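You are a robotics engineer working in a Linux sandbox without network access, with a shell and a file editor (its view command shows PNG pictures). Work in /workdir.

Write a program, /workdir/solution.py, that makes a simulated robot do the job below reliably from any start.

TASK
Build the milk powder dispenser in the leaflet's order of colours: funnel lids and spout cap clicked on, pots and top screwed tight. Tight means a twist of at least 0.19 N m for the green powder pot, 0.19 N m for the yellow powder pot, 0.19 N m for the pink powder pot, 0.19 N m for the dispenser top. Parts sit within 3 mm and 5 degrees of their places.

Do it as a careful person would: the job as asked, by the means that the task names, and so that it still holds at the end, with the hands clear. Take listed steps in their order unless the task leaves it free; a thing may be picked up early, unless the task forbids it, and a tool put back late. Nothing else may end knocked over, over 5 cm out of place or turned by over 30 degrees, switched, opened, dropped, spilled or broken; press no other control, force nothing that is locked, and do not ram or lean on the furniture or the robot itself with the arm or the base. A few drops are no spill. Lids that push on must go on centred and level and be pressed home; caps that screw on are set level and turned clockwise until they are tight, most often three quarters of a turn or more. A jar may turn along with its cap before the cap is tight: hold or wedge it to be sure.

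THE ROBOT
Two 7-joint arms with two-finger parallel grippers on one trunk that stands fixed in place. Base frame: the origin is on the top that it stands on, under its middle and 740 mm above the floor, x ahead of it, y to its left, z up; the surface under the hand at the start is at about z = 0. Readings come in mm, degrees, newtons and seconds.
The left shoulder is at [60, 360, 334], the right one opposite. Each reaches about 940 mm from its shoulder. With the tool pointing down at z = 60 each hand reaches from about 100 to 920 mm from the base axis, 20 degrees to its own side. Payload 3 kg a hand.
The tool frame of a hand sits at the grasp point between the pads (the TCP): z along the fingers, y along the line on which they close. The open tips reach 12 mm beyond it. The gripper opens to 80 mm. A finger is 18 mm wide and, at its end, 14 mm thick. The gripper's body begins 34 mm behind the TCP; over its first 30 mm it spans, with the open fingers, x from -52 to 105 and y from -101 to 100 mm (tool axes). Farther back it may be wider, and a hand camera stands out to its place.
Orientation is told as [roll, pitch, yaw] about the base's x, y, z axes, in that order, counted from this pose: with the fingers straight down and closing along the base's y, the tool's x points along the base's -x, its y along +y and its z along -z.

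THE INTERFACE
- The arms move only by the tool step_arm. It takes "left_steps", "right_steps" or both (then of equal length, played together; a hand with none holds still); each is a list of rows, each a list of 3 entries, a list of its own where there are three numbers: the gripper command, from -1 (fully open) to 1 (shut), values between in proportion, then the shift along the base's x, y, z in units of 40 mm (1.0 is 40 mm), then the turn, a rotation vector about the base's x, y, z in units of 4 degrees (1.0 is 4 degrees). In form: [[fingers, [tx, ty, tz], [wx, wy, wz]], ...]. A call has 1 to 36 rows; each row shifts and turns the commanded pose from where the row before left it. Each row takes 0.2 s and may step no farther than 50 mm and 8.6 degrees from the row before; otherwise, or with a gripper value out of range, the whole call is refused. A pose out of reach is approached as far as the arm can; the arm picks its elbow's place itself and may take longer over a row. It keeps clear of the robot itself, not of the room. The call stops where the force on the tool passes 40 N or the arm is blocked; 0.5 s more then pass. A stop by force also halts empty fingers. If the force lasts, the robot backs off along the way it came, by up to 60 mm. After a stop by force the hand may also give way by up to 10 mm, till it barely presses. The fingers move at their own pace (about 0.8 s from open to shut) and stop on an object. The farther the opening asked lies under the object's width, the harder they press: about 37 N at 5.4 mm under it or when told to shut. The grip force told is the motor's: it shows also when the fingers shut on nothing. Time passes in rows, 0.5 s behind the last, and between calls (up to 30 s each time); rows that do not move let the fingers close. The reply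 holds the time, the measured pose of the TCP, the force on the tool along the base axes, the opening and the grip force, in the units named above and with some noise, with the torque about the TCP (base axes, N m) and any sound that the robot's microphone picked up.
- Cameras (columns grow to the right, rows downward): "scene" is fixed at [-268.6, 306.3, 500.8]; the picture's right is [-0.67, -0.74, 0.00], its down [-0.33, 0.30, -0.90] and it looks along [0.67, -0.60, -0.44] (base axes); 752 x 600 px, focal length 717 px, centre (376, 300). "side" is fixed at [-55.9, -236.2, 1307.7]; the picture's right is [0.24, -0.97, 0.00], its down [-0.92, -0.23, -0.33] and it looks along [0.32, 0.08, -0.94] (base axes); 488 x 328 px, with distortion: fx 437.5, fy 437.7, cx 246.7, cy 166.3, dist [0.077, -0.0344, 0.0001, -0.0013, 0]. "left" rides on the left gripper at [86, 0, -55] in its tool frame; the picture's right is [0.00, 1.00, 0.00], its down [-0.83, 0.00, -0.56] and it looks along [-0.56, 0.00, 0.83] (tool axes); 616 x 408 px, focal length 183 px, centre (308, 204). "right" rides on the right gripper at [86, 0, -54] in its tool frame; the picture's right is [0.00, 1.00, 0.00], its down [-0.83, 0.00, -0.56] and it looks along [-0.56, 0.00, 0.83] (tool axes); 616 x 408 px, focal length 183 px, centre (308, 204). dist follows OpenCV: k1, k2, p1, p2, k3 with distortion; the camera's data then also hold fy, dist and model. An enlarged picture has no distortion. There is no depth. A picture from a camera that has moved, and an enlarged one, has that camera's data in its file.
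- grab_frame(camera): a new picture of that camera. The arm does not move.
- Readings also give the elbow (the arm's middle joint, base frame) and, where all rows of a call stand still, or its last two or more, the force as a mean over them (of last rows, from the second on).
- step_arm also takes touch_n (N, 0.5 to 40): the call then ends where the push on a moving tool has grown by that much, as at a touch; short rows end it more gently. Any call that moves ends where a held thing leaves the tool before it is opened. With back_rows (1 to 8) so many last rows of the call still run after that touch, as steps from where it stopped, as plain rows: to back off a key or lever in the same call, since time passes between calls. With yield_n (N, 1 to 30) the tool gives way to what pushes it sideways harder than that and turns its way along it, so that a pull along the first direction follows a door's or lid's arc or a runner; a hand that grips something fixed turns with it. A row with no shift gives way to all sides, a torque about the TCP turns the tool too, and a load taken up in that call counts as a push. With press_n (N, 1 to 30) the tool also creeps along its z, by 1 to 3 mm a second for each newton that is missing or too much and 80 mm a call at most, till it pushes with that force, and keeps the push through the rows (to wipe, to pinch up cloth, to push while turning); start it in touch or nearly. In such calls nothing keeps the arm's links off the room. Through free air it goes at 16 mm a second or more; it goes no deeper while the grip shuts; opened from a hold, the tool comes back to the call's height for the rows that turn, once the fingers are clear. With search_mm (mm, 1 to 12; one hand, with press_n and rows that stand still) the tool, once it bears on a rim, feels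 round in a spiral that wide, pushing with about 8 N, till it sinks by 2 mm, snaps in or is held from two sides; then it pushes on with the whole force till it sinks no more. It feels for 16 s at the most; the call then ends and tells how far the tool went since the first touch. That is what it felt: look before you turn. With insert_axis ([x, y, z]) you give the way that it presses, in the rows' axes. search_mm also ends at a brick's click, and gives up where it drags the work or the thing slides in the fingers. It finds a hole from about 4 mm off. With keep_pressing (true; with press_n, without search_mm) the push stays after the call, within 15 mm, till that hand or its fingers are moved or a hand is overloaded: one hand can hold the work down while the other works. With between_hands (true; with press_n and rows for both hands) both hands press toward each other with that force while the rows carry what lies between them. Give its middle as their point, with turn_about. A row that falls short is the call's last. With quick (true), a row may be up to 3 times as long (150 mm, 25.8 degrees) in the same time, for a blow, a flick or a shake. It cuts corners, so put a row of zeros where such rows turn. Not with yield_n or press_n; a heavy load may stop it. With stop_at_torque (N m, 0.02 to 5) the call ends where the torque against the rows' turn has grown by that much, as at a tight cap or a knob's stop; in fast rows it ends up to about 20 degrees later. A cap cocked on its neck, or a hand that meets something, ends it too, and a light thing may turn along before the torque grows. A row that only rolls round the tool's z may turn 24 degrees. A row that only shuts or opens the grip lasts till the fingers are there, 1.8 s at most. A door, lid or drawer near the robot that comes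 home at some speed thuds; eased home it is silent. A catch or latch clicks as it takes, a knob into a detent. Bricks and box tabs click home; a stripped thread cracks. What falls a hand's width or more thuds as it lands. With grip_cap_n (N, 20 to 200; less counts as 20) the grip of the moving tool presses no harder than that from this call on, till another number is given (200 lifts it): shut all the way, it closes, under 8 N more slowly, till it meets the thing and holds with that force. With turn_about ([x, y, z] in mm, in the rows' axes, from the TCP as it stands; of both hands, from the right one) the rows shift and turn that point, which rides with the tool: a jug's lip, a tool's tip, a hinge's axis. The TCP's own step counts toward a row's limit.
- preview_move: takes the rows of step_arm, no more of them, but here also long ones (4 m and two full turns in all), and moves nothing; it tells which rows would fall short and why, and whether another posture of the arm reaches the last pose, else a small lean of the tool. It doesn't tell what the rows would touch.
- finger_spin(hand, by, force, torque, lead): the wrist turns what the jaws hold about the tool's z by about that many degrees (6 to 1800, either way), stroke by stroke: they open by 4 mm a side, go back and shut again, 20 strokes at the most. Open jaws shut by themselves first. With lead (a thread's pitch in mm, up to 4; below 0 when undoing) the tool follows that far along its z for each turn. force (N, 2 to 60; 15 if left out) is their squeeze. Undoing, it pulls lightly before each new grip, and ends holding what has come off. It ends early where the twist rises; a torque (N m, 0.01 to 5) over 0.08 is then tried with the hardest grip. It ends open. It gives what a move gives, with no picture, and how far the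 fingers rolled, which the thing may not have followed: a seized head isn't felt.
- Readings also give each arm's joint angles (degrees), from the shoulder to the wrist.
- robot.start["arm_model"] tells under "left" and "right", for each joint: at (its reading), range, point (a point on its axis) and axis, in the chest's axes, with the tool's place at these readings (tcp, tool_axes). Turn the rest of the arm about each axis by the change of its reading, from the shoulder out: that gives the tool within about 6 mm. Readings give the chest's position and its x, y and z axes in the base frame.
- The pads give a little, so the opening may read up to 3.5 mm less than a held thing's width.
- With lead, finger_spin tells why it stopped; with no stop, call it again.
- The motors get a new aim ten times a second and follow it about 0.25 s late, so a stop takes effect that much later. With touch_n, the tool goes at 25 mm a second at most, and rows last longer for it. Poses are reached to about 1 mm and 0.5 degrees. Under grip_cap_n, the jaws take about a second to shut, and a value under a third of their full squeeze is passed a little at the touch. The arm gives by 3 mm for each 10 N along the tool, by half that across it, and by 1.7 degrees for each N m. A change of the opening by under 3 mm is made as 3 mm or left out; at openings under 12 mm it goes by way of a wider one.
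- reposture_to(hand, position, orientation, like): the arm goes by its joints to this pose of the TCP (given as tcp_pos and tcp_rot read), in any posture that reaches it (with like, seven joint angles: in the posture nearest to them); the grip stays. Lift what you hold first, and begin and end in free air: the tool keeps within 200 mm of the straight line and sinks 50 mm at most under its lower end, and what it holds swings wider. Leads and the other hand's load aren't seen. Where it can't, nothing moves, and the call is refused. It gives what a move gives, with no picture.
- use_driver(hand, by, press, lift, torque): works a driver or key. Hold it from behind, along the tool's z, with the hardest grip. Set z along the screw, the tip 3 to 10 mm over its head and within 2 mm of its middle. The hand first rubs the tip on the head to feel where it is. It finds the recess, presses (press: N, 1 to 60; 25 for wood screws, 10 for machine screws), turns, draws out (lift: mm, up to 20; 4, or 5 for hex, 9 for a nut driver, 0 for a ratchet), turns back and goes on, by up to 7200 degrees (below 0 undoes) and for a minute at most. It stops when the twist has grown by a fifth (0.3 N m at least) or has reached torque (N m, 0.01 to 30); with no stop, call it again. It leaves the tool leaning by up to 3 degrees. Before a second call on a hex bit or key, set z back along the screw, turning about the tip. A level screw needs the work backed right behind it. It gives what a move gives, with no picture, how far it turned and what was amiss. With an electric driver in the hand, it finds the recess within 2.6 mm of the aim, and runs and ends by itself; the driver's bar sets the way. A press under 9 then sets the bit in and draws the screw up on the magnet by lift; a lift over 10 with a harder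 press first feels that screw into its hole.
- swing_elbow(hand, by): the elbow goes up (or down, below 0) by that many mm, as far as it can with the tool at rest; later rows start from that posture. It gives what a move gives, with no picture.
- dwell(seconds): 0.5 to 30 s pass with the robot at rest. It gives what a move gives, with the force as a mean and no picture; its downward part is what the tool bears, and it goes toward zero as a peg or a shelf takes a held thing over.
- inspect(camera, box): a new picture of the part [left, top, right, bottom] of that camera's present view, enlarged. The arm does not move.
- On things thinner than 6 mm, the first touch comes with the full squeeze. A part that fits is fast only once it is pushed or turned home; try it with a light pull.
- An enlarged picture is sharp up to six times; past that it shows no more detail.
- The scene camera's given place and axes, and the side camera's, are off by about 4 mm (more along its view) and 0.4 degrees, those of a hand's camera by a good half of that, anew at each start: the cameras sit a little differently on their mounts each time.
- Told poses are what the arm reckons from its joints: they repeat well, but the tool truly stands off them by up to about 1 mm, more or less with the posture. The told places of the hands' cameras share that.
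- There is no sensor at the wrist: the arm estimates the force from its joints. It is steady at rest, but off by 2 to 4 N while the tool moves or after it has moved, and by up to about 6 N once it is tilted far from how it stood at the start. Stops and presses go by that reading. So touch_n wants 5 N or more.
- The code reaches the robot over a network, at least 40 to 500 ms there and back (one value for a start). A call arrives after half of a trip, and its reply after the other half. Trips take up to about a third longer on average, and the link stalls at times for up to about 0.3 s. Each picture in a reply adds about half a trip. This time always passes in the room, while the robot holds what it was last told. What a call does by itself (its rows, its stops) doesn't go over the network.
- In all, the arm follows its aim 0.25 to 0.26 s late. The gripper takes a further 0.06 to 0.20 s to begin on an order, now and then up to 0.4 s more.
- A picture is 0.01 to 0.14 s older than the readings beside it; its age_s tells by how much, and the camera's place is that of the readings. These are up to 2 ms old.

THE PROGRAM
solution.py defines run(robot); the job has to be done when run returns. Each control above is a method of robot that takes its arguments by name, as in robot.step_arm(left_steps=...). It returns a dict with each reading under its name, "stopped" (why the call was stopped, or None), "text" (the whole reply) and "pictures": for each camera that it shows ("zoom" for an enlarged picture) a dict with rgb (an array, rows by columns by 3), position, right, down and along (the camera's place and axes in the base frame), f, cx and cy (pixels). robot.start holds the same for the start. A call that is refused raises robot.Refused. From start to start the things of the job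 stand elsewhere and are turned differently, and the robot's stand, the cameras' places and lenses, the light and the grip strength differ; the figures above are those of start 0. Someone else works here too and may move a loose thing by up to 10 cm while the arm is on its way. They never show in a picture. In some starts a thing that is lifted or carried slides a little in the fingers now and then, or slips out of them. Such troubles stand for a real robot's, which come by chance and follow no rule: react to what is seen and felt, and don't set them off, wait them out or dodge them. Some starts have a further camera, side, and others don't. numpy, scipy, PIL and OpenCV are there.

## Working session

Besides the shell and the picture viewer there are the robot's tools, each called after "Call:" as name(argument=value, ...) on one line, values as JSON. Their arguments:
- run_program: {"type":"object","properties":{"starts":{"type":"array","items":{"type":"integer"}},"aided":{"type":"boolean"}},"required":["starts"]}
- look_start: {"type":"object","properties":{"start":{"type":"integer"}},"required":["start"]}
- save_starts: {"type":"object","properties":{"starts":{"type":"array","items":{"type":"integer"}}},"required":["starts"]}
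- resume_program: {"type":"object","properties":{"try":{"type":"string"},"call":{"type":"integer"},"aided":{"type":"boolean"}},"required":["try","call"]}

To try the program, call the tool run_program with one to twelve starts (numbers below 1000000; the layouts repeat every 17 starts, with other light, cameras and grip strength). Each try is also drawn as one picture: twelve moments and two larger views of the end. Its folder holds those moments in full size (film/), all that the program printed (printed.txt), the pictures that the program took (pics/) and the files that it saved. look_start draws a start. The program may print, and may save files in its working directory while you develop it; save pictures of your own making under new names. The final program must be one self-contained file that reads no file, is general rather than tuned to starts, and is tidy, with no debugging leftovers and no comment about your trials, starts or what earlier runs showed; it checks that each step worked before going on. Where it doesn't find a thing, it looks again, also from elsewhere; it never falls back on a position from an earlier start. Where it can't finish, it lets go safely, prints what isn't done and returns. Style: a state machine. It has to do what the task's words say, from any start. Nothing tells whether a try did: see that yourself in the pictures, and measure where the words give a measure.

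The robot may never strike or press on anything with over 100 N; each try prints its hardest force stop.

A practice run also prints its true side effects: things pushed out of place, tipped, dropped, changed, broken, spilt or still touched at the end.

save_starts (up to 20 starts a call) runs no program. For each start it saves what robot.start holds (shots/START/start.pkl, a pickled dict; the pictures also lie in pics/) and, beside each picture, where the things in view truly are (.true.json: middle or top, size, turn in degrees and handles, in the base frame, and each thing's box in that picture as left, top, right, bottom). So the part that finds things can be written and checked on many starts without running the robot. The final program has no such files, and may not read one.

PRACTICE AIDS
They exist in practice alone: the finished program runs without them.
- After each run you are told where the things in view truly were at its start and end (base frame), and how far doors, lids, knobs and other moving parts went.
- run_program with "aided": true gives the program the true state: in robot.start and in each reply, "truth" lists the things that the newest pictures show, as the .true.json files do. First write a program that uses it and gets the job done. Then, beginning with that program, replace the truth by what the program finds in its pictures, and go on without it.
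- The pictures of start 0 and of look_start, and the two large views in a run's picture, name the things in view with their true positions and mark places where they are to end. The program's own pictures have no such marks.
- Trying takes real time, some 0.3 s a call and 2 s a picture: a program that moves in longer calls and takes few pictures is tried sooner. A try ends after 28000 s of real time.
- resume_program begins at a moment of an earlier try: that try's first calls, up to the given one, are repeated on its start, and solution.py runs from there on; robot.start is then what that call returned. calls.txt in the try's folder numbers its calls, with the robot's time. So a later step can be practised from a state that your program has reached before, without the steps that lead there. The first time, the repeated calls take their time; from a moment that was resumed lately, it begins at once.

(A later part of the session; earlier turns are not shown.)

```bash
cd /workdir; cat src/45_view.py src/50_eyes.py
```

```text
# ------------------------------------------------------------------ pictures

OPPONENT = np.array([[0.33, 0.707, 0.408], [0.33, -0.707, 0.408], [0.33, 0.0, -0.816]], np.float32)
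RING = rot_z(np.arange(0.0, 360.0, 5.0))[:, :, 0]


class View:
    """A picture as log brightness and two colour axes, with its camera and the balls that may block its sight."""

    def __init__(self, picture, eye, blockers):
        self.eye = eye
        self.axes = np.array([picture[key] for key in ("right", "down", "along")], float).T
        self.focal, self.centre = float(picture["f"]), np.array([picture["cx"], picture["cy"]]) - 0.5
        self.image = np.log(np.asarray(picture["rgb"], np.float32) + 10) @ OPPONENT
        self.blockers = blockers[norm(blockers[:, :3] - self.eye) > blockers[:, 3] + 8]

    def pixels(self, points):
        local = (points - self.eye) @ self.axes
        return self.centre + self.focal * local[..., :2] / np.maximum(local[..., 2:], 1e-3)

    def scale(self, point):
        """Pixels to a millimetre."""
        return self.focal / max((point - self.eye) @ self.axes[:, 2], 1.0)

    def frames(self, points):
        pixels = self.pixels(points)
        return np.all((pixels > 2) & (pixels < np.array(self.image.shape[1::-1]) - 3), -1)

    def sees(self, points, margin=0.0):
        """Whether points lie in the picture with no part of the robot before them."""
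        length = norm(points - self.eye)[..., None]
        offset = self.blockers[:, :3] - self.eye
        along = (points - self.eye) @ offset.T / length
        nearest = np.clip(along, 0, length)
        square = (offset * offset).sum(-1) - 2 * nearest * along + nearest ** 2
        return self.frames(points) & np.all(square > (self.blockers[:, 3] + margin) ** 2, -1)

    def open_pixels(self):
        """A picture that is one where nothing of the robot is in the way."""
        rows, columns = self.image.shape[:2]
        pixels = np.stack(np.meshgrid(np.arange(4, columns, 8), np.arange(4, rows, 8)), -1)
        rays = np.dstack([(pixels - self.centre) / self.focal, np.ones(pixels.shape[:2])]) @ self.axes.T
        return cv2.resize(self.sees(self.eye + 2000 * rays).astype(np.float32), (columns, rows))

    def sample(self, image, points):
        pixels = self.pixels(points).astype(np.float32).reshape(-1, 2)
        rows = np.resize(pixels, (len(pixels) // 512 + 1, 512, 2))
        values = cv2.remap(image, rows, None, cv2.INTER_LINEAR, borderMode=cv2.BORDER_REPLICATE)
        return values.reshape(-1, *image.shape[2:])[:len(pixels)].reshape(points.shape[:-1] + image.shape[2:])

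    def slopes(self, blur):
        """Both derivatives of the picture; a step of one gives a peak of one."""
        soft = cv2.GaussianBlur(self.image, (0, 0), blur)
        return [cv2.Sobel(soft, cv2.CV_32F, *order, scale=0.31 * np.hypot(blur, 1)) for order in ((1, 0), (0, 1))]


def outline(pieces, eye):
    """Points on the edges that round pieces on one axis show to an eye, and the edges' directions there.

    Pieces are pairs of a profile and the height of its foot; all is in their own frame."""
    points, tangents, on_rim = [], [], []
    heading = np.degrees(np.arctan2(eye[1], eye[0]))
    for profile, foot in pieces:
        radius, height, sharp = (np.array(profile) + [0, foot, 0]).T
        normals = unit(np.c_[np.diff(height), -np.diff(radius)])
        for k in range(1, len(profile) - 1):
            ring = RING[::1 if radius[k] > 15 else 2]
            place = radius[k] * ring + height[k] * UP
            before, after = (((n[0] * ring + n[1] * UP) * (eye - place)).sum(-1) > 0 for n in normals[k - 1:k + 1])
            shown = (before != after) | (before & after & bool(sharp[k]))
            points += list(place[shown])
            tangents += list(np.cross(UP, ring[shown]))
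            on_rim += list((before != after)[shown])
            (nr, nz), length = normals[k], np.hypot(radius[k + 1] - radius[k], height[k + 1] - height[k])
            cosine = (nr * radius[k] + nz * (height[k] - eye[2])) / max(nr * norm(eye[:2]), 1e-6)
            for side in (-1, 1) if abs(cosine) < 1 and length > 3 else ():
                out = rot_z(heading + side * np.degrees(np.arccos(cosine)))[:, 0]
                a, b = (radius[i] * out + height[i] * UP for i in (k, k + 1))
                line = np.linspace(a, b, int(length * norm(np.cross(unit(b - a), unit(eye - a))) / 2.5) + 3)[1:-1]
                points += list(line)
                tangents += [unit(b - a)] * len(line)
                on_rim += [True] * len(line)
    points = np.array(points)
    sight = points[:, None] + unit(eye - points)[:, None] * np.arange(1.0, 130.0)[:, None]
    free = np.ones(len(points), bool)
    for profile, foot in pieces:
        radius, height, _ = np.array(profile).T
        inside = norm(sight[..., :2]) < np.interp(sight[..., 2] - foot, height, radius, 0, 0) - 0.15
        free &= ~inside.any(-1)
    return points[free], np.array(tangents)[free], np.array(on_rim)[free]


@dataclass
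class Fit:
    foot: np.ndarray
    up: np.ndarray
    quality: float


def fit_outline(view, pieces, foot, axes, reach, trust=0.0, pitch=1.3):
    """Moves round pieces until their outline lies on the picture's edges.

    They start with their foot there and upright in the given axes; reach tells how far they may shift along those
    axes and tip about the second and the first, in mm and degrees; trust how much staying put is worth."""
    reach = np.array(reach, float)
    free = np.flatnonzero(reach)
    pivot = pieces[-1][1] + pieces[-1][0][-1][1] / 2
    scale = view.scale(foot + pivot * axes[:, 2])

    def pose(values):
        full = np.zeros(np.shape(values)[:-1] + (5,))
        full[..., free] = values
        turned = axes @ rot_y(full[..., 3]) @ rot_x(full[..., 4])
        return foot + full[..., :3] @ axes.T + pivot * (axes[:, 2] - turned[..., 2]), turned

    def scorer(values, blur):
        origin, turned = pose(values)
        points, tangents, on_rim = outline(pieces, (view.eye - origin) @ turned)
        seen = view.sees(origin + points @ turned.T)
        points, tangents, weights = points[seen], tangents[seen], np.where(on_rim[seen], 1.0, 0.5)
        run = unit(view.pixels(origin + (points + 0.1 * tangents) @ turned.T) - view.pixels(origin + points @ turned.T))
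        slopes = view.slopes(max(blur * scale, 0.7))

        def score(values):
            origin, turned = pose(values)
            placed_points = origin[..., None, :] + points @ np.swapaxes(turned, -1, -2)
            du, dv = (view.sample(slope, placed_points) for slope in slopes)
            across, along = norm(du * run[:, 1:] - dv * run[:, :1]), norm(du * run[:, :1] + dv * run[:, 1:])
            strength = np.maximum(across - along, 0)
            doubt = trust * np.log1p(((4 * values / reach[free]) ** 2).sum(-1))
            return strength / (strength + 0.12) @ weights / max(weights.sum(), 25.0) - doubt
        return score

    def refined(values):
        for blur in (0.6, 0.3):
            score = scorer(values, blur)
            simplex = values + np.vstack([0 * steps, np.diag(steps * blur)])
            result = minimize(lambda v: -score(v), values, method="Nelder-Mead",
                              options={"initial_simplex": simplex, "xatol": 0.03, "fatol": 1e-4})
            values = result.x
        origin, turned = pose(values)
        return Fit(origin, turned[:, 2], -result.fun)

    pitch = max(pitch, 0.8 / scale)
    steps = np.array([pitch, pitch, 1.5 * pitch, 3 * pitch, 3 * pitch])[free]
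    ranges = [np.linspace(-r, r, 2 * int(np.ceil(r / s)) + 1) for r, s in zip(reach[free], steps)]
    grid = grid_of(*ranges)
    coarse = scorer(0 * steps, 0.6 * pitch)
    best = grid[np.argmax(np.concatenate([coarse(grid[i:i + 500]) for i in range(0, len(grid), 500)]))]
    return max(map(refined, [best, 0 * steps] if trust else [best]), key=lambda fit: fit.quality)


# ------------------------------------------------------------------- finding

GOOD_FIT, SURE_FIT = 0.33, 0.48
REACH = 900.0
IN_HAND_ERROR = np.array([2.2, 2.0, 3.5, 10.0])
IN_HAND_NOISE = np.array([0.7, 9.0, 1.0, 2.0])


def colour_match(contrast, colour):
    """From 0 to 1: how well a contrast against a grey ground is that of this colour."""
    chroma = contrast[..., 1] + 1j * contrast[..., 2]
    if colour == "white":
        return np.clip(contrast[..., 0] / 0.3, 0, 1) * np.clip(2 - np.abs(chroma) / 0.1, 0, 1)
    chroma = chroma * np.exp(-1j * np.radians(HUES[colour]))
    return np.clip((chroma.real - 2 * np.abs(chroma.imag)) / 0.18, 0, 1)


def likeness(view, part, spots):
    """From 0 to 1: how much of the part's colour shows where it would be if it stood at these spots."""
    kind = part.kind
    middles = np.c_[spots, np.full(len(spots), part.foot + kind.height / 2)][:, None]
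    ground = np.median(view.sample(view.image, middles + (kind.radius + 8 + 0.4 * kind.height) * RING[::5]), 1)
    body = view.sample(view.image, middles + kind.radius * np.vstack([0.8 * RING[::9], 0.55 * RING[4::18]]))
    return colour_match(body - ground[:, None], part.colour).mean(-1)


def axes_along(up):
    return rot_z(np.degrees(np.arctan2(up[..., 1], up[..., 0]))) @ rot_y(np.degrees(np.arccos(np.clip(up[..., 2], -1, 1))))


class Cover:
    """Tells how much of a part's colours it would cover in a picture, less what it would cover of anything else."""

    def __init__(self, view, part):
        self.view, self.kind = view, part.kind
        profile = np.array(part.kind.profile)[:, :2]
        run = np.r_[0, np.cumsum(norm(np.diff(profile, axis=0)))]
        cuts = np.linspace(0, run[-1], int(3.5 * run[-1] / part.kind.radius) + 2)
        radius, height = (np.interp(cuts, run, column)[:, None, None] for column in profile.T)
        radii, levels, ring = (radius[1:] + radius[:-1]) / 2, (height[1:] + height[:-1]) / 2, RING[::6]
        self.points = radii * ring + (levels - part.kind.height / 2) * UP
        self.areas = radii * (np.diff(height, axis=0) * ring - np.diff(radius, axis=0) * UP) * 2 * np.pi / len(ring)
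        members = part.members or [part]
        feet = [member.foot - members[0].foot for member in members]
        self.colours = np.array([[m.colour for m, foot in zip(members, feet) if foot <= level][-1] for level in levels.flat])
        contrast, clear = view.image - np.median(view.image, (0, 1)), view.open_pixels()
        self.maps = {colour: cv2.GaussianBlur((clear * (colour_match(contrast, colour) - 0.35)).astype(np.float32), (0, 0), 4)
                     for colour in set(self.colours)}

    def marks(self, middles, ups):
        """In square millimetres at the table's distance."""
        turns = np.swapaxes(axes_along(ups), 1, 2)[:, None]
        points = middles[:, None, None] + self.points @ turns
        sight = self.view.eye - points
        shown = np.maximum((self.areas @ turns * sight).sum(-1), 0) * norm(sight) ** -3 * self.view.frames(points)
        total = sum((shown[:, self.colours == colour] * self.view.sample(image, points[:, self.colours == colour])).sum((1, 2))
                    for colour, image in self.maps.items())
        return total * (self.view.eye[2] / unit(self.view.eye - middles)[:, 2]) ** 2

    def poses(self, point):
        """Marks, middles and axes of the best poses on the line of sight to a point, each in another turn."""
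        def distinct(marks, ups, count):
            picked = []
            for i in np.argsort(-marks):
                if len(picked) < count and np.all(ups[picked] @ ups[i] < 0.92):
                    picked.append(i)
            return picked

        random, eye, kind = np.random.default_rng(0), self.view.eye, self.kind
        ups = unit(random.normal(size=(2500, 3)))
        along = random.uniform(-1, 1, (len(ups), 1)) * max(kind.height / 2 - 15, 0) * ups
        levels = kind.depth(ups) + np.maximum(random.uniform(-55, 55, len(ups)), 0) + along[:, 2]
        middles = eye + np.outer((levels - eye[2]) / (point[2] - eye[2]), point - eye) - along
        middles[:, :2] += random.normal(0, 7, (len(ups), 2))
        marks = self.marks(middles, ups)
        picked = distinct(marks, ups, 16)
        for size in (6.0, 6.0, 4.0, 4.0, 2.5, 1.5):
            shape = (len(picked), 40, 3)
            spread = size * (np.arange(shape[1]) > 0)[:, None]
            ups = unit(ups[picked][:, None] + spread / max(kind.height / 2, 45) * random.normal(size=shape)).reshape(-1, 3)
            middles = (middles[picked][:, None] + spread * 0.7 * random.normal(size=shape)).reshape(-1, 3)
            middles += (eye - middles) * (np.maximum(kind.depth(ups) - middles[:, 2], 0) / (eye[2] - middles[:, 2]))[:, None]
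            marks = self.marks(middles, ups)
            picked = marks.reshape(shape[:2]).argmax(1) + shape[1] * np.arange(shape[0])
        marks, middles, ups = marks[picked], middles[picked], ups[picked]
        return [(marks[i], middles[i], ups[i]) for i in distinct(marks, ups, 8) if marks[i] > max(0.8 * marks.max(), 0)]


def fit_anyhow(view, kind, poses):
    """The best fit near these rough poses; its foot lies under the middle, at the level that it rests on."""
    best = Fit(np.zeros(3), UP, 0.0)
    for _, middle, up in poses:
        tilt = min(10.0, 500 / kind.height)
        fit = fit_outline(view, [(kind.profile, 0.0)], middle - up * kind.height / 2, axes_along(up), (4, 4, 4, tilt, tilt), pitch=1.5)
        middle = fit.foot + fit.up * kind.height / 2
        sight, rise = view.eye - middle, middle[2] - kind.depth(fit.up)
        foot = at(middle, rise) if rise > 2 + 0.025 * sight[2] else at(middle - sight * rise / sight[2], 0)
        best = max(best, Fit(foot, fit.up, fit.quality), key=lambda fit: fit.quality)
    return best


def fit_fallen(view, part, xy, reach):
    """The best fit among the ways in which a part can lie; its foot is the point of the table under the middle.

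    A part with a closed top shows its upright outline also when upside down, so that one has to win clearly."""
    kind = part.kind

    def lying(axes, xy, reach, pitch=1.3):
        half = axes[:, 2] * kind.height / 2
        fit = fit_outline(view, [(kind.profile, 0.0)], at(xy, kind.depth(axes[:, 2])) - half, axes, reach, pitch=pitch)
        return replace(fit, foot=at(fit.foot + fit.up * kind.height / 2, 0))

    upright, inverted = (lying(axes, xy, (reach, reach, 0, 0)) for axes in (np.eye(3), rot_x(180.0)))
    if kind is LID:
        leaning = lying(rot_x(180.0), inverted.foot, (6, 6, 0, 30, 30), 2.0)
        others = [leaning] * int(leaning.up[2] > -0.98)
    else:
        others = [lying(rot_z(heading) @ rot_x(90.0), xy, (reach, 0, reach, 15), 2.0) for heading in range(0, 360, 30)]
    handicap = 0.09 * (kind in (CAP, TOP))
    return max(upright, inverted, *others, key=lambda fit: fit.quality + handicap * (fit is inverted))


def find_leaflet(views):
    """The pose of the card whose edges show best, with a mark from 0 to 1."""
    def border(margin):
        along, down = np.linspace(0.04, 0.96, 8), np.linspace(0.1, 0.95, 5)
        across = np.r_[along, along[::2], 0 * down + margin / 420, 0 * down + 1 - margin / 420]
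        down = np.r_[0 * along + 1 - margin / 300, 0 * along[::2] + margin / 300, down, down]
        return Leaflet(np.zeros(2), 0.0).face(across, down)

    def marks(poses, margin):
        turns = np.swapaxes(rot_z(poses[:, 2]), 1, 2)
        inner, outer = (border(m) @ turns + poses[:, None] * [1, 1, 0] for m in (margin, -margin))
        total, count = 0.0, 0.0
        for view, (light, clear) in zip(views, images):
            shown = view.sample(clear, inner) * view.sample(clear, outer)
            step = np.tanh((view.sample(light, inner) - view.sample(light, outer)) / 0.2)
            total, count = total + (shown * step).sum(-1), count + shown.sum(-1)
        return total / (0.5 * count + 8 * len(views))

    images = [(cv2.GaussianBlur(view.image[..., 0], (0, 0), 0.8), view.open_pixels()) for view in views]
    poses = grid_of(np.arange(150.0, REACH, 16), np.arange(-600.0, 600, 16), np.arange(-170.0, -9, 4))
    behind = (unit(poses[:, :2]) * rot_z(poses[:, 2])[:, :2, 1]).sum(-1)
    poses = poses[(behind > 0.3) & (norm(poses[:, :2]) > 300) & (norm(poses[:, :2]) < REACH)]
    coarse = np.concatenate([marks(poses[i:i + 5000], 14.0) for i in range(0, len(poses), 5000)])
    nudges = grid_of(*[np.linspace(-1, 1, 7)] * 3) * [12, 12, 3]
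    poses = poses[np.argsort(-coarse)[:30]]
    for size, margin in ((1.0, 6.0), (0.35, 4.0)):
        poses = (poses[:, None] + size * nudges).reshape(-1, 3)
        fine = marks(poses, margin)
        poses = poses[np.argsort(-fine)[:10]]
    return Leaflet(poses[0, :2], poses[0, 2]), fine.max()


def read_order(view, leaflet):
    """The order of colours in the leaflet's first eight cells, or None where it is not clear."""
    shares = np.zeros((4, len(HUES)))
    for cell in range(8):
        across, down = np.meshgrid(cell % 4 + np.linspace(0.1, 0.9, 24), cell // 4 + np.linspace(0.05, 0.7, 20))
        points = leaflet.face(across / 4, 0.12 + 0.29 * down).reshape(-1, 3)
        seen, colours = view.sees(points), view.sample(view.image, points)
        if seen.mean() > 0.7:
            contrast = colours[seen] - np.median(colours[seen], 0)
            shares[cell // 2] += [colour_match(contrast, colour).mean() for colour in HUES]
    order = shares.argmax(1)
    ranked = np.sort(shares, 1)
    if len(set(order)) < 4 or np.any(ranked[:, -1] < 1.5 * ranked[:, -2] + 0.01):
        return None
    return [list(HUES)[i] for i in order]


class Eyes:
    """Finds and measures things with the hands' cameras."""

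    def __init__(self, rig, table):
        self.rig, self.table = rig, table
        self.lens, self.mount = {}, {}
        for arm in rig.arms:
            picture = rig.robot.start["pictures"][arm.name]
            self.mount[arm] = (np.array(picture["position"]) - arm.pos) @ arm.axes
            self.lens[arm] = View(picture, self.mount[arm], NO_LOAD)
            self.lens[arm].axes = arm.axes.T @ self.lens[arm].axes
        self.bias = np.zeros(4)

    def view(self, arm, point=None, size=50.0, loaded=True):
        """A new picture; with a point, enlarged so as to show that far around it."""
        if point is None:
            picture = self.rig.call("grab_frame", camera=arm.name)["pictures"][arm.name]
        else:
            lens, local = self.lens[arm], (point - arm.pos) @ arm.axes
            whole = np.array(lens.image.shape[1::-1]) / 2
            stretch = norm(local - lens.eye) * lens.scale(local) / lens.focal
            half = whole * np.clip(size * lens.scale(local) * stretch / whole[1], 1 / 6, 1)
            middle = np.clip(lens.pixels(local), half, 2 * whole - half)
            box = np.r_[middle - half, middle + half].tolist()
            picture = self.rig.call("inspect", camera=arm.name, box=box)["pictures"]["zoom"]
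        own = arm.all_balls()
        own = own if loaded else own[:len(own) - len(arm.load)]
        blockers = np.vstack([MAST, own, self.rig.other(arm).all_balls()])
        return View(picture, arm.pos + arm.axes @ self.mount[arm], blockers)

    def _fit(self, view, part, xy, reach, depth=0.0):
        pieces = [(p.kind.profile, p.foot) for p in self.table.pile(part)][-3:]
        fit = fit_outline(view, pieces, at(xy, 0), np.eye(3), (reach, reach, depth, 0))
        fit.quality *= min(1.0, 1.5 * likeness(view, part, fit.foot[None, :2])[0])
        return fit

    def _identify(self, arm, xy, rivals):
        """Which of the rivals is near xy, with its fit; None if none is. An upright lid is told by its dark spout."""
        view = self.view(arm, at(xy, rivals[0].foot + rivals[0].kind.height / 2), 70.0)
        best, found = SURE_FIT, None
        for part in rivals:
            fit = fit_fallen(view, part, xy, 22.0) if part.fallen else self._fit(view, part, xy, 22.0)
            mouth = fit.foot + (part.top - 1) * UP
            inner, outer = (np.median(view.sample(view.image, mouth + radius * RING[::9])[:, 0]) for radius in (4, 17))
            self.note("candidate", part, xy, fit.quality, inner - outer, fit.up[2])  # dev
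            if fit.quality > best and (part.foot > 0 or fit.up[2] < 0.5 or (inner < outer - 0.4) == (part.kind is LID)):
                best, found = fit.quality, (part, fit)
        return found

    def _in_sight(self, view, part, spots):
        """Whether the part would show at these spots, in line with no other thing."""
        middles = np.c_[spots, np.full(len(spots), part.foot + part.kind.height / 2)]
        sight = middles[:, None] + np.linspace(0, 0.9, 30)[:, None] * (view.eye - middles)[:, None]
        shown = view.sees(middles[:, None] + part.kind.radius * RING[::9]).all(-1)
        shown &= self.table.leaflet.distance(sight).min(-1) > 12
        for other in self.table.parts:
            if other.xy is not None and other is not self.table.held and other not in self.table.pile(part):
                miss = norm(np.cross(unit(middles - view.eye), other.middle - view.eye))
                shown &= miss > np.hypot(other.kind.radius, other.kind.height / 2) + 6
        return shown

    def _candidates(self, view, part):
        """Places that show the part's colour and that no known part accounts for, best first."""
        spots = grid_of(np.arange(-300.0, REACH, 6), np.arange(-REACH, REACH, 6))
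        spots = spots[(norm(spots) < REACH) & view.frames(np.c_[spots, np.full(len(spots), part.foot)])]
        if part.xy is not None:
            spots = spots[(norm(spots - part.xy) < 130) & (norm(spots - part.xy) > 30)]
        marks = likeness(view, part, spots) if len(spots) else np.zeros(0)
        spots = spots[np.argsort(-marks)[:min((marks > (0.35 if part.fallen else 0.6)).sum(), 1500)]]
        while len(spots := spots[self._in_sight(view, part, spots)]):
            near = norm(spots - spots[0]) < 1.6 * part.kind.radius
            yield spots[near][:12].mean(0)
            spots = spots[~near]

    def read_leaflet(self):
        """Finds the leaflet and gives its order of colours, or None."""
        views = [self.view(arm) for arm in self.rig.arms]
        leaflet, mark = find_leaflet(views)
        self.note("leaflet", leaflet, mark)  # dev
        if mark < 0.45:
            return None
        middle = leaflet.face(0.5, 0.45)
        for arm in sorted(self.rig.arms, key=lambda arm: norm(arm.pos - middle)):
            order = read_order(self.view(arm, middle, 220.0), leaflet)
            if order:
                self.table.leaflet = leaflet
                return order
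        return None

    def scan(self, arm):
        """Checks the known places in one wide picture, and takes a close look at colours that show elsewhere."""
        table, view = self.table, self.view(arm)
        parts = [p for p in table.stack if p.kind is not CAP][-1:] + table.loose()
        parts, unsure = [p for p in parts if p.xy is None or not p.fallen], []
        for part in parts:
            if part.xy is None or not self._in_sight(view, part, part.xy[None])[0]:
                unsure.append(part)
            elif likeness(view, part, part.xy + 5 * RING[::18, :2]).max() < 0.35:
                table.place(part, None)
                unsure.append(part)
            elif norm(part.middle - view.eye) < 280 and part.foot == 0:
                fit = self._fit(view, part, part.xy, 12.0)
                if fit.quality > SURE_FIT:
                    table.place(part, fit.foot)
        for part in unsure:
            for xy in islice(self._candidates(view, part), 3):
                found = self._identify(arm, xy, [part] + [p for p in unsure if p.colour == part.colour and p is not part])
                if found:
                    seen, fit = found
                    table.place(seen, fit.foot)
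                    seen.up = fit.up
                    if seen is part:
                        break

    def measure(self, arm, part, depth=4.0):
        """Where the foot of the part's pile is seen, from near by; None if it is not there."""
        fit = self._fit(self.view(arm, part.middle, part.kind.radius + 24), part, part.xy, 6.0 + depth, depth)
        self.note("measure", part, fit.foot, fit.quality)  # dev
        return fit.foot if fit.quality > GOOD_FIT else None

    def locate(self, arm, part):
        """Notes the part's exact place. Its apparent size and the table's known level both tell its distance."""
        if part.fallen:
            fit = fit_fallen(self.view(arm, part.middle, part.kind.radius + 34), part, part.xy, 14.0)
            self.note("lies", part, fit.up, fit.quality, self.err(part, fit.foot), self.T.get(part.name, {}).get("tilt"))  # dev
            part.xy, part.up = fit.foot[:2], fit.up
            if part.tipped or fit.quality < GOOD_FIT:
                return fit.quality > GOOD_FIT
            part.fallen = False
        foot = self.measure(arm, part)
        if foot is None:
            return False
        sight = at(foot, part.middle[2]) - arm.pos - arm.axes @ self.mount[arm]
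        self.table.place(part, foot - 0.5 * sight * foot[2] / sight[2])
        return True

    def calibrate(self, arm, sightings):
        """Corrects the camera's place from one part's foot as seen with the hand in different turns."""
        rows = np.vstack([np.c_[np.eye(3)[:, :2], -axes] for _, axes in sightings])
        feet = np.concatenate([foot for foot, _ in sightings])
        solution = np.linalg.lstsq(rows, feet, rcond=None)[0]
        self.note("calibrate", arm.name, solution, rows @ solution - feet)  # dev
        if np.abs(rows @ solution - feet).max() > 1.5 or norm(solution[2:]) > 12:
            return False
        self.mount[arm] = self.mount[arm] + solution[2:]
        return True

    def in_hand(self, arm, fresh=False):
        """Notes how the held part sits now. As much as a fresh grip seems to be off by may be the camera's error."""
        grip = self.table.grip
        kind = grip.part.kind
        foot, up = arm.pos + arm.axes @ grip.foot, arm.axes @ grip.up
        axes = np.c_[np.cross(arm.axes[:, 1], up), arm.axes[:, 1], up]
        view = self.view(arm, foot + up * kind.height / 2, kind.radius + 22, loaded=False)
        fit = fit_outline(view, [(kind.profile, 0.0)], foot, axes, (7, 1.3, 9, 12), trust=0.02)
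        shift = (fit.foot - foot + (fit.up - up) * kind.height / 2) @ axes
        change = np.r_[shift, np.degrees(np.arcsin(fit.up @ axes[:, 0]))]
        self.note("in_hand", grip.part, change, fit.quality, fresh)  # dev
        if fit.quality < GOOD_FIT:
            return False
        if fresh:
            self.bias = np.clip(change, -IN_HAND_ERROR, IN_HAND_ERROR)
        change = change - np.clip(change, np.minimum(self.bias, 0), np.maximum(self.bias, 0))
        if np.any(np.abs(change) > IN_HAND_NOISE):
            tipped = axes @ rot_y(change[3] if abs(change[3]) > IN_HAND_NOISE[3] else 0.0)[:, 2]
            foot = foot + axes @ (change[:3] * [1, 0, 1]) + (up - tipped) * kind.height / 2
            grip.foot, grip.up = (foot - arm.pos) @ arm.axes, tipped @ arm.axes
            arm.load = grip.balls()
        return True
```

```bash
cd /workdir; sed -n 1,300p src/60_job.py
```

```text
# ----------------------------------------------------------------------- job

TWIST_AIMED = 0.42
EASY_GRASP = 2.0
TRIES = 10
LOOKOUTS = (("right", (400, -330), 0), ("left", (350, 90), 0), ("left", (350, 90), -150), ("right", (400, -330), 120),
            ("left", (280, 200), 180), ("right", (280, -150), 180), ("right", (350, -400), -90), ("left", (300, 150), 90),
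            ("left", (400, -100), -60), ("right", (300, -50), 45))


class Job:
    """The state machine. Each state does one thing, checks it and names the next state."""

    def __init__(self, robot):
        self.rig = Rig(robot)
        self.table = Table()
        self.plan = Planner(self.rig, self.table)
        self.eyes = Eyes(self.rig, self.table)
        self.steps = list(self.table.parts)
        self.fast = []
        self.uncalibrated = list(self.rig.arms)
        self.arm = self.rig.arms[0]
        self.way = self.cargo = self.spot = self.site = None
        self.shunned = []
        self.retreat = []
        self.thread_left = 0.0
        self.offered = False
        self.rounds, self.troubles, self.misses = Counter(), Counter(), Counter()

    @property
    def part(self):
        """The part that is being worked on."""
        return self.steps[len(self.fast)]

    def run(self):
        state, endings = self.take_stand, iter((self.give_up, self.give_up, self.abandon))
        while state:
            try:
                state = state()
            except Exception as trouble:
                print(f"{state.__name__}: {trouble}")
                isinstance(trouble, Trouble) or print(__import__("traceback").format_exc())  # dev
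                self.troubles[len(self.fast)] += 1
                state = self.recover if self.troubles[len(self.fast)] <= TRIES else next(endings, None)
        undone = [part.name for part in self.steps if part not in self.fast]
        print("Not done: " + ", ".join(undone) if undone else "The dispenser is built.")

    # -- shared moves

    def make_way(self, arm, needed):
        """Takes an arm out of a space that is given as balls."""
        if gap_between(arm.all_balls(), needed) < 70:
            scene = self.plan.scene(arm, floor=TRAVEL_FLOOR)
            any(self.rig.travel(scene, away) for away in self.plan.ways_out(arm, needed))

    def go(self, ways):
        """Has the other arm make way, then travels to the start of the first way that there is a route to."""
        for way in ways[:1] + ways[1:40:8]:
            arm, other = way.arm, self.rig.other(way.arm)
            postures = np.array([*np.linspace(arm.joints, way.path[0], 5)[1:], *way.path[::3]])
            self.make_way(other, np.concatenate(arm.all_balls(postures)))
            if gap_between(arm.all_balls(way.path), other.all_balls()).min() < 10:
                continue
            if self.rig.travel(self.plan.scene(arm, floor=TRAVEL_FLOOR), way.path[0]):
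                self.way = way
                return arm
        raise Trouble("there is no free way for the arm")

    def go_empty(self, ways, part):
        """Opens the fingers for this part first."""
        opening = part.gripped_like(ways[0].axes).opening
        ways = [way for way in ways if part.by_ends(way.axes) == part.by_ends(ways[0].axes)]
        for arm in self.rig.arms:
            if any(way.arm is arm for way in ways[:40]) and abs(arm.opening - opening) > 1:
                self.rig.grip(arm, opening)
        self.arm = self.go(ways)

    def reach_down(self, part, pos, axes):
        """Brings the open fingers round a part, by touch for the last stretch."""
        arm = self.arm
        self.rig.move(arm, pos + back_off(axes) * (part.posts()[-1][3] + 20 - pos[2]) / HOVER, axes)
        if self.rig.move(arm, pos, axes, pace=5.0, touch_n=9.0, may_stop=True):
            raise Trouble(f"the fingers met something over the {part.name}")
        self.rig.settle(arm, pos, axes, within=0.7)

    def shut(self, arm, kind):
        """Shuts the fingers on a part of that kind."""
        self.rig.grip(arm, 0.0, grip_cap_n=kind.squeeze)
        if abs(arm.width - kind.grip_width) > 5:
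            raise Trouble(f"the {arm.name} fingers shut to {arm.width} mm, not {kind.grip_width}")

    def attach(self, part, foot, up, like):
        """Notes that the working hand holds a part that lies so."""
        arm = self.arm
        self.table.grip = Grip(part, (foot - arm.pos) @ arm.axes, up @ arm.axes, like)
        arm.load = self.table.grip.balls()

    def take(self, part):
        """Grips a part; the fingers square up one that lies askew between them."""
        axes, up = self.arm.axes, part.up
        if part.tipped:
            up = unit(axes @ (up @ axes * ([0, 1, 0] if part.by_ends(axes) else [1, 0, 1])))
        self.shut(self.arm, part.gripped_like(axes))
        self.attach(part, part.middle - up * part.kind.height / 2, up, part.gripped_like(axes))

    def check_grip(self, fresh=False):
        arm, part = self.arm, self.table.held
        if abs(arm.width - self.table.grip.like.grip_width) > 5 or not (part.tipped or self.eyes.in_hand(arm, fresh)):
            raise Trouble(f"the {part.name} is not in the fingers as it was")

    def held_foot(self):
        return self.arm.pos + self.arm.axes @ self.table.grip.foot

    def let_go(self):
        grip = self.table.grip
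        self.table.place(grip.part, self.held_foot())
        self.arm.load, self.table.grip = NO_LOAD, None
        self.rig.grip(self.arm, grip.like.opening)

    def ease(self):
        """Takes the push off, so that the hand stays put when it opens."""
        self.rig.step(self.arm, rows=5, press_n=2.0)

    def lower(self, depth):
        """Gently down, until it touches."""
        self.rig.step(self.arm, -depth * UP, pace=1.0, touch_n=6.0, may_stop=True)

    def set_down(self):
        """Lowers what is held until it stands on the table, and lets go."""
        height = lambda: self.held_foot()[2] - self.table.held.foot
        if height() > 12:
            self.rig.step(self.arm, (10 - height()) * UP, pace=5.0, touch_n=9.0, may_stop=True)
        self.lower(max(height(), 0.0) + 6)
        self.let_go()

    def release_hold(self):
        """The holder opens and goes back the way it came."""
        holder = self.rig.other(self.arm)
        self.rig.grip(holder, 80.0)
        while self.retreat:
            joints = self.retreat.pop()
            try:
                self.rig.move(holder, *holder.tool(joints), pace=12.0)
            except Trouble:
                self.rig.reposture(holder, holder.joints, joints)

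    def fittings(self, arm):
        seat = self.table.seat_of(self.part)
        return self.plan.fittings(arm, self.part, seat.xy, seat.foot + self.part.kind.lands)

    def ranked(self, ways):
        """Ways of both arms to handle the next part, best first. A flipped wrist would tilt it on its way."""
        def cost(way):
            flipped = abs(way.path[0, 4]) > 110
            return 0.5 * self.plan.cramp(way.arm, self.part, self.site) + 6 * flipped - way.score
        return sorted(ways, key=cost)

    def shifts(self, part, takers, needed=-np.inf):
        """Ways with more than the needed score to fetch a part for a better spot, which is noted."""
        for ways in self.plan.any_grasps(part)[:4]:
            if ways[0].score > needed:
                self.spot = self.plan.better_spot(ways[0].arm, part, lean_of(ways[0].axes), takers, self.cargo)
                if self.spot is not None:
                    return ways
        return []

    def shun(self, xy):
        """Has the stack's place chosen anew, and not here."""
        self.shunned, self.site = [*self.shunned[-2:], xy], None

    # -- states that look

    def take_stand(self):
        for arm in self.rig.arms:
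            self.rig.step(arm, (LOOKOUT_HEIGHT - arm.pos[2]) * UP, pace=35.0)
        for arm, (_, xy, _) in zip(self.rig.arms, LOOKOUTS):
            self.rig.move(arm, at(xy, LOOKOUT_HEIGHT), tool_axes(0.0), pace=35.0)
        return self.read_leaflet

    def read_leaflet(self):
        for turn in (0.0, 40.0, -80.0):
            for arm in self.rig.arms if turn else ():
                self.rig.step(arm, turn=turn * UP, spin=20.0)
            order = self.eyes.read_leaflet()
            if order:
                self.steps[:8] = [self.table.part(kind, colour) for colour in order for kind in (POT, LID)]
                self.table.stack, self.fast = self.steps[:1], self.steps[:1]
                return self.decide
        raise Trouble("the leaflet cannot be read")

    def search(self):
        for name, xy, yaw in LOOKOUTS:
            ways = self.plan.lookouts(self.rig.arms[name == "left"], xy, yaw)
            if ways:
                self.eyes.scan(self.go(ways))
            if not self.table.lost():
                return self.decide
        for part in self.table.lost():
            self.table.lose(part)
        raise Trouble("not found: " + ", ".join(part.name for part in self.table.lost()))

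    def calibrate(self):
        """Looks at one part from three sides, to learn where the hand's camera truly sits."""
        arm = self.uncalibrated[0]
        marks = [part for part in self.table.parts if part.kind in (POT, LID) and not part.fallen]
        marks.sort(key=lambda part: abs(norm(part.xy - arm.shoulder[:2]) - 480))
        for needed, part in product((8, -np.inf), np.roll(marks, -(self.troubles[len(self.fast)] % 3))):
            ways = self.plan.rolls(arm, part)
            if ways and ways[0].score > needed:
                self.go(ways)
                self.eyes.scan(arm)
                break
        else:
            raise Trouble(f"there is no room to turn the {arm.name} hand over a part")
        if part.xy is None or norm(part.xy - arm.pos[:2]) > 25:
            return self.decide
        sightings = []
        for turn in (0.0, -90.0, -90.0):
            if turn:
                self.rig.step(arm, turn=turn * UP, spin=20.0)
            sightings.append((self.eyes.measure(arm, part, depth=10.0), arm.axes))
        if any(foot is None for foot, _ in sightings) or not self.eyes.calibrate(arm, sightings):
            raise Trouble(f"the looks at the {part.name} disagree")
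        self.uncalibrated.remove(arm)
        return self.decide

    def decide(self):
        table = self.table
        self.rounds[len(self.fast)] += 1
        if self.rounds[len(self.fast)] > 8 * TRIES:
            raise Trouble("the work does not get on")
        if table.leaflet is None:
            return self.take_stand
        if table.lost():
            return self.search
        if self.uncalibrated:
            return self.calibrate
        if table.held and table.held.tipped:
            return self.turn_over if table.held.inverted and not self.offered else self.stand_up
        if table.held:
            return self.carry if self.spot is None else self.put_down
        if any(part.tipped for part in table.parts):
            return self.approach_tipped
        if len(self.fast) == len(self.steps):
            return self.finish
        if self.site is None or norm(table.stack[0].xy - self.site) > 25:
            return self.choose_site
        return self.regrip if self.part in table.stack else self.approach

    # -- states that fetch

    def choose_site(self):
        """Picks where the stack shall stand, and goes to fetch it if that is elsewhere."""
        top, plan = self.table.stack[-1], self.plan
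        self.site = self.spot = plan.site(self.steps, self.shunned)
        if norm(self.site - top.xy) < 25:
            return self.decide
        options = [plan.grasps(arm, top, lean=lean) for lean in (0.0, *LEANS) for arm in self.rig.arms
                   if plan.grasps(arm, top, self.site, lean)]
        ways = max(filter(None, options), default=[], key=lambda ways: ways[0].score - 0.6 * abs(lean_of(ways[0].axes)))
        if not ways:
            self.shun(self.site)
            raise Trouble(f"no hand can take the {top.name} to the chosen place")
        self.cargo = top
        self.go_empty(ways, top)
        return self.grasp

    def approach(self):
        """Goes over the next part. One that no hand can take straight to the stack is first set elsewhere."""
        part = self.part
        self.cargo, self.spot = part, None
        takers = [arm for arm in self.rig.arms if self.fittings(arm)]
        if not takers:
            self.shun(self.table.stack[0].xy)
            raise Trouble(f"no hand can fit the {part.name} where the stack stands")
        ways = self.ranked(way for arm in takers for way in self.plan.grasps(arm, part))
        if not ways or ways[0].score < EASY_GRASP:
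            ways = self.shifts(part, takers, ways[0].score + 6 if ways else -np.inf) or ways
        if not ways:
            return self.make_room
        self.go_empty(ways, part)
        return self.grasp

    def make_room(self):
        """Goes to set aside the nearest thing that keeps the hands from the wanted part."""
        for part in self.plan.obstacles(self.cargo):
            ways = self.shifts(part, self.rig.arms)
            if ways:
                self.cargo = part
                self.shun(part.xy)
                self.go_empty(ways, part)
                return self.grasp
        self.shun(self.table.stack[0].xy)
        self.table.lose(self.cargo)
        raise Trouble(f"no hand can take the {self.cargo.name} where it is")

    def grasp(self):
        arm, part, axes = self.arm, self.cargo, self.way.axes
```

```bash
cd /workdir; sed -n 301,600p src/60_job.py
```

```text
        planned, up = part.xy, part.up
        self.eyes.scan(arm)
        if self.table.lost() or norm(part.xy - planned) > 12:
            return self.decide
        if not self.eyes.locate(arm, part):
            self.table.place(part, None)
            raise Trouble(f"the {part.name} is not where it was")
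        if part.up @ up < 0.95:
            raise Trouble(f"the {part.name} lies otherwise than it seemed")
        pos = part.grip_point(axes)
        if self.plan.scene(arm, self.table.pile(part)).hand_gap(pos, axes) < -2:
            raise Trouble(f"there is less room round the {part.name} than it seemed")
        self.reach_down(part, pos, axes)
        self.take(part)
        self.table.vacated.append(part.xy)
        self.check_grip(fresh=True)
        self.rig.step(arm, back_off(axes), pace=12.0)
        return self.decide

    def put_down(self):
        arm, part = self.arm, self.table.held
        ways = self.plan.grasps(arm, part, self.spot, nearest_lean(self.table.grip.lean))
        if not ways:
            self.spot = self.plan.spare_spot(arm)
            return self.put_down
        self.go(ways)
        self.check_grip()
        axes = self.way.axes
        self.rig.move(arm, at(self.spot, part.foot + 11) - axes @ self.table.grip.foot, axes, pace=12.0)
        self.set_down()
        self.rig.step(arm, back_off(arm.axes))
        return self.decide

    def carry(self):
        """Takes the part next to the stack; if it cannot be fitted there, back to the table."""
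        ways = self.fittings(self.arm)
        if not ways:
            self.spot = self.plan.spare_spot(self.arm)
            return self.put_down
        self.go(ways)
        return self.set_on

    # -- states that right a part that has tipped over

    def approach_tipped(self):
        self.cargo = part = next(part for part in self.table.parts if part.tipped)
        self.offered = False
        ways = sorted((way for arm in self.rig.arms for way in self.plan.pickups(arm, part)), key=lambda way: -way.score)
        if not ways:
            return self.make_room
        self.go_empty(ways, part)
        return self.grasp

    def stand_up(self):
        """Sets a tipped part down with a leaning hand; one that lay on its side comes onto its foot."""
        arm, part = self.arm, self.table.held
        self.go(self.plan.uprightings(arm))
        self.check_grip()
        pos, axes = arm.tool(self.way.path[-1])
        self.rig.move(arm, pos + back_off(axes) / 5, axes, pace=12.0)
        self.rig.move(arm, pos, axes, pace=2.0, touch_n=6.0, may_stop=True)
        self.let_go()
        self.table.lose(part)
        self.rig.step(arm, back_off(axes), pace=8.0)
        return self.decide

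    def turn_over(self):
        """Passes an upside-down part to the other hand, which takes it by its top."""
        giver, taker, part, rig = self.arm, self.rig.other(self.arm), self.table.held, self.rig
        self.offered = True
        rig.grip(taker, part.kind.opening)
        self.go(self.plan.handovers(giver))
        self.check_grip()
        scene = self.plan.scene(taker, floor=TRAVEL_FLOOR)
        way = next((way for way in self.plan.takings(giver, giver.joints)[:12:4] if rig.travel(scene, way.path[0])), None)
        if way is None:
            raise Trouble(f"the other hand cannot reach the {part.name}")
        self.retreat.append(taker.joints)
        rig.move(taker, *taker.tool(way.path[-1]), pace=5.0, touch_n=12.0)
        self.shut(taker, part.kind)
        foot, up = self.held_foot(), giver.axes @ self.table.grip.up
        self.retreat.clear()
        self.let_go()
        self.arm, part.up = taker, UP
        self.attach(part, foot, up, part.kind)
        rig.step(giver, -STANDOFF * giver.axes[:, 2], pace=12.0)
        self.spot = self.plan.spare_spot(taker)
        return self.put_down

    # -- states that fit

    def set_on(self):
        """Sets the part on the stack. After a miss it aims a little to one side."""
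        arm, part = self.arm, self.part
        seat = self.table.seat_of(part)
        planned = seat.xy
        self.check_grip()
        if not self.eyes.locate(arm, seat) or norm(seat.xy - planned) > 12:
            self.table.place(seat, None)
            self.eyes.scan(arm)
            raise Trouble("the stack is not where it was")
        lands = seat.foot + part.kind.lands
        aside = 1.5 * (self.misses[part] > 1) * rot_z(137.0 * self.misses[part])[:, 0]
        pos, axes = self.table.grip.tool_pose(at(seat.xy, lands) + aside, self.way.axes)
        self.rig.move(arm, pos + (self.table.stack[-1].top + 8 - lands) * UP, axes, pace=12.0)
        self.rig.settle(arm, pos + 9 * UP, axes)
        self.rig.sounds.clear()
        self.lower(14.0)
        above = self.held_foot()[2] - lands
        self.eyes.note("landed", part, above + part.kind.lands)  # dev
        if above > 3.0:
            self.misses[part] += 1
            raise Trouble(f"the {part.name} sits {above:.1f} mm too high")
        if not part.kind.screws:
            return self.click
        self.table.mount(part)
        self.thread_left = part.kind.lands - part.kind.seats
        return self.screw

    def click(self):
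        arm, part = self.arm, self.part
        for force in (14.0, 30.0, 30.0):
            if not self.rig.heard("snap", "click"):
                self.rig.step(arm, rows=8, press_n=force, may_stop=True)
        self.ease()
        self.eyes.note("pressed", part, self.held_foot()[2] - self.table.seat_of(part).foot, self.rig.sounds)  # dev
        if not self.rig.heard("snap", "click"):
            self.misses[part] += 1
            raise Trouble(f"the {part.name} did not click")
        self.table.mount(part)
        self.fast.append(part)
        self.let_go()
        return self.withdraw

    def screw(self):
        """Clockwise strokes under a push run the thread down; once it is home, the stack turns along."""
        arm, part = self.arm, self.part
        for _ in range(6):
            if not self.table.held:
                self.rig.step(arm, turn=STROKE * UP, spin=20.0)
                self.take(part)
            height = arm.pos[2]
            self.rig.step(arm, turn=-STROKE * UP, press_n=12.0 if self.thread_left > 2 else 24.0)
            self.ease()
            sunk = height - arm.pos[2]
            self.thread_left -= sunk
            self.eyes.note("stroke", part, sunk, self.rig.sounds)  # dev
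            self.let_go()
            slid = part.foot + part.kind.grip_height + max(self.thread_left, 0.0) - arm.pos[2]
            if slid > 0.7:
                self.rig.step(arm, slid * UP)
            if self.thread_left < (2.0 if sunk < 1.5 else -0.5):
                return self.tighten
        raise Trouble(f"the {part.name} does not run down its thread")

    def bring_holder(self):
        """Rolls the turning hand aside and brings the other one near. Gives the lift of the stack and its way."""
        arm, holder, rolled = self.arm, self.rig.other(self.arm), 0.0
        if holder.opening < 80:
            self.rig.grip(holder, 80.0)
        for roll, lift, way in islice(self.plan.holds(arm, arm.joints, self.part), 5):
            if roll != rolled:
                self.rig.step(arm, turn=(roll - rolled) * UP, spin=20.0)
                rolled = roll
            if self.rig.travel(self.plan.scene(holder, floor=TRAVEL_FLOOR), way.path[0]):
                self.eyes.note("hold", roll, lift, way.score, way.path[0])  # dev
                return lift, way
        self.misses[self.part] += 1
        raise Trouble("the other hand cannot reach the lid")

    def tighten(self):
        """The other hand holds the lid below and feels the twist; a low stack is lifted for it."""
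        arm, holder, part, rig = self.arm, self.rig.other(self.arm), self.part, self.rig
        lift, way = self.bring_holder()
        self.take(part)
        if lift:
            self.check_grip(fresh=True)
            rig.step(arm, lift * UP, pace=10.0)
            self.check_grip()
        pos = self.held_foot() - HOLD_BELOW * UP
        for back in (STANDOFF, 0.0):
            self.retreat.append(holder.joints)
            rig.move(holder, pos - back * way.axes[:, 2], way.axes, pace=10.0)
        rig.settle(holder, pos, way.axes, within=0.7)
        self.shut(holder, POT)
        self.shut(arm, part.kind)
        rest, twist = holder.moment[2], 0.0
        for _ in range(int(TWIST_ROOM / 2)):
            rig.step(arm, turn=-2 * UP)
            twist = rest - holder.moment[2]
            self.eyes.note("twist", twist)  # dev
            if twist >= TWIST_AIMED:
                self.fast.append(part)
                break
        self.eyes.note("twisted", part, holder.width, holder.force, arm.force, rig.sounds)  # dev
        self.release_hold()
        if lift:
            self.set_down()
        else:
            self.let_go()
        if part not in self.fast:
            raise Trouble(f"the {part.name} took a twist of only {twist:.2f} N m")
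        return self.withdraw

    def regrip(self):
        """Goes back to a part that is on its thread but not yet tight, in a way that lets the other hand hold."""
        part = self.part
        ways = self.ranked(way for arm in self.rig.arms for way in self.fittings(arm)[:60:10])
        ways = list(islice((way for way in ways if any(self.plan.holds(way.arm, way.path[-1], part))), 2))
        if not ways or self.misses[part] >= 3:
            self.misses[part] = 0
            self.shun(part.xy)
            raise Trouble("both hands cannot work on the stack where it stands")
        self.go_empty(ways, part)
        if not self.eyes.locate(self.arm, part):
            self.table.place(part, None)
            raise Trouble("the stack is not where it was")
        self.reach_down(part, at(part.xy, part.foot + part.kind.grip_height), self.way.axes)
        self.take(part)
        return self.screw

    def withdraw(self):
        top = self.table.stack[-1]
        self.rig.step(self.arm, HOVER * UP)
        if not self.eyes.locate(self.arm, top):
            self.table.place(top, None)
            raise Trouble("the stack does not stand as it should")
        return self.decide

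    # -- states that end or mend

    def come_clear(self):
        """Brings both hands back to free air. A loose part stays in the hand if it is still there."""
        arm, table = self.arm, self.table
        if self.retreat:
            self.release_hold()
        if table.held and arm.width < table.grip.like.grip_width - 9:
            table.lose(table.held)
            arm.load, table.grip = NO_LOAD, None
        if table.held in table.stack and not table.held.tipped:
            self.set_down()
        if not table.held and arm.opening < 40:
            self.rig.grip(arm, 80.0)
        low = table.leaflet and self.plan.scene(arm, floor=TRAVEL_FLOOR).hand_gap(arm.pos, arm.axes) < 0
        if low and arm.axes[2, 2] < -0.4 and self.rig.step(arm, back_off(arm.axes), pace=12.0, may_stop=True):
            self.rig.step(arm, HOVER * UP, pace=12.0)

    def recover(self):
        self.come_clear()
        return self.decide

    def finish(self):
        """Takes both hands well away from the stack."""
        for top, arm in product(self.table.stack[-1:], self.rig.arms):
            if top.xy is not None:
                self.make_way(arm, balls((at(top.xy, 0), at(top.xy, top.top), 80.0)))

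    def give_up(self):
        self.come_clear()
        if self.table.held and self.table.held.tipped:
            self.stand_up()
        elif self.table.held:
            self.spot = self.plan.spare_spot(self.arm)
            self.put_down()
        return self.finish

    def abandon(self):
        """Sets what is held down right where it is."""
        if self.table.held:
            self.rig.step(self.arm, (16 - self.arm.pos[2]) * UP, pace=5.0, touch_n=7.0, may_stop=True)
            self.let_go()
            self.rig.step(self.arm, -HOVER * self.arm.axes[:, 2], pace=12.0)
        return self.finish


def run(robot):
    Job(robot).run()
```

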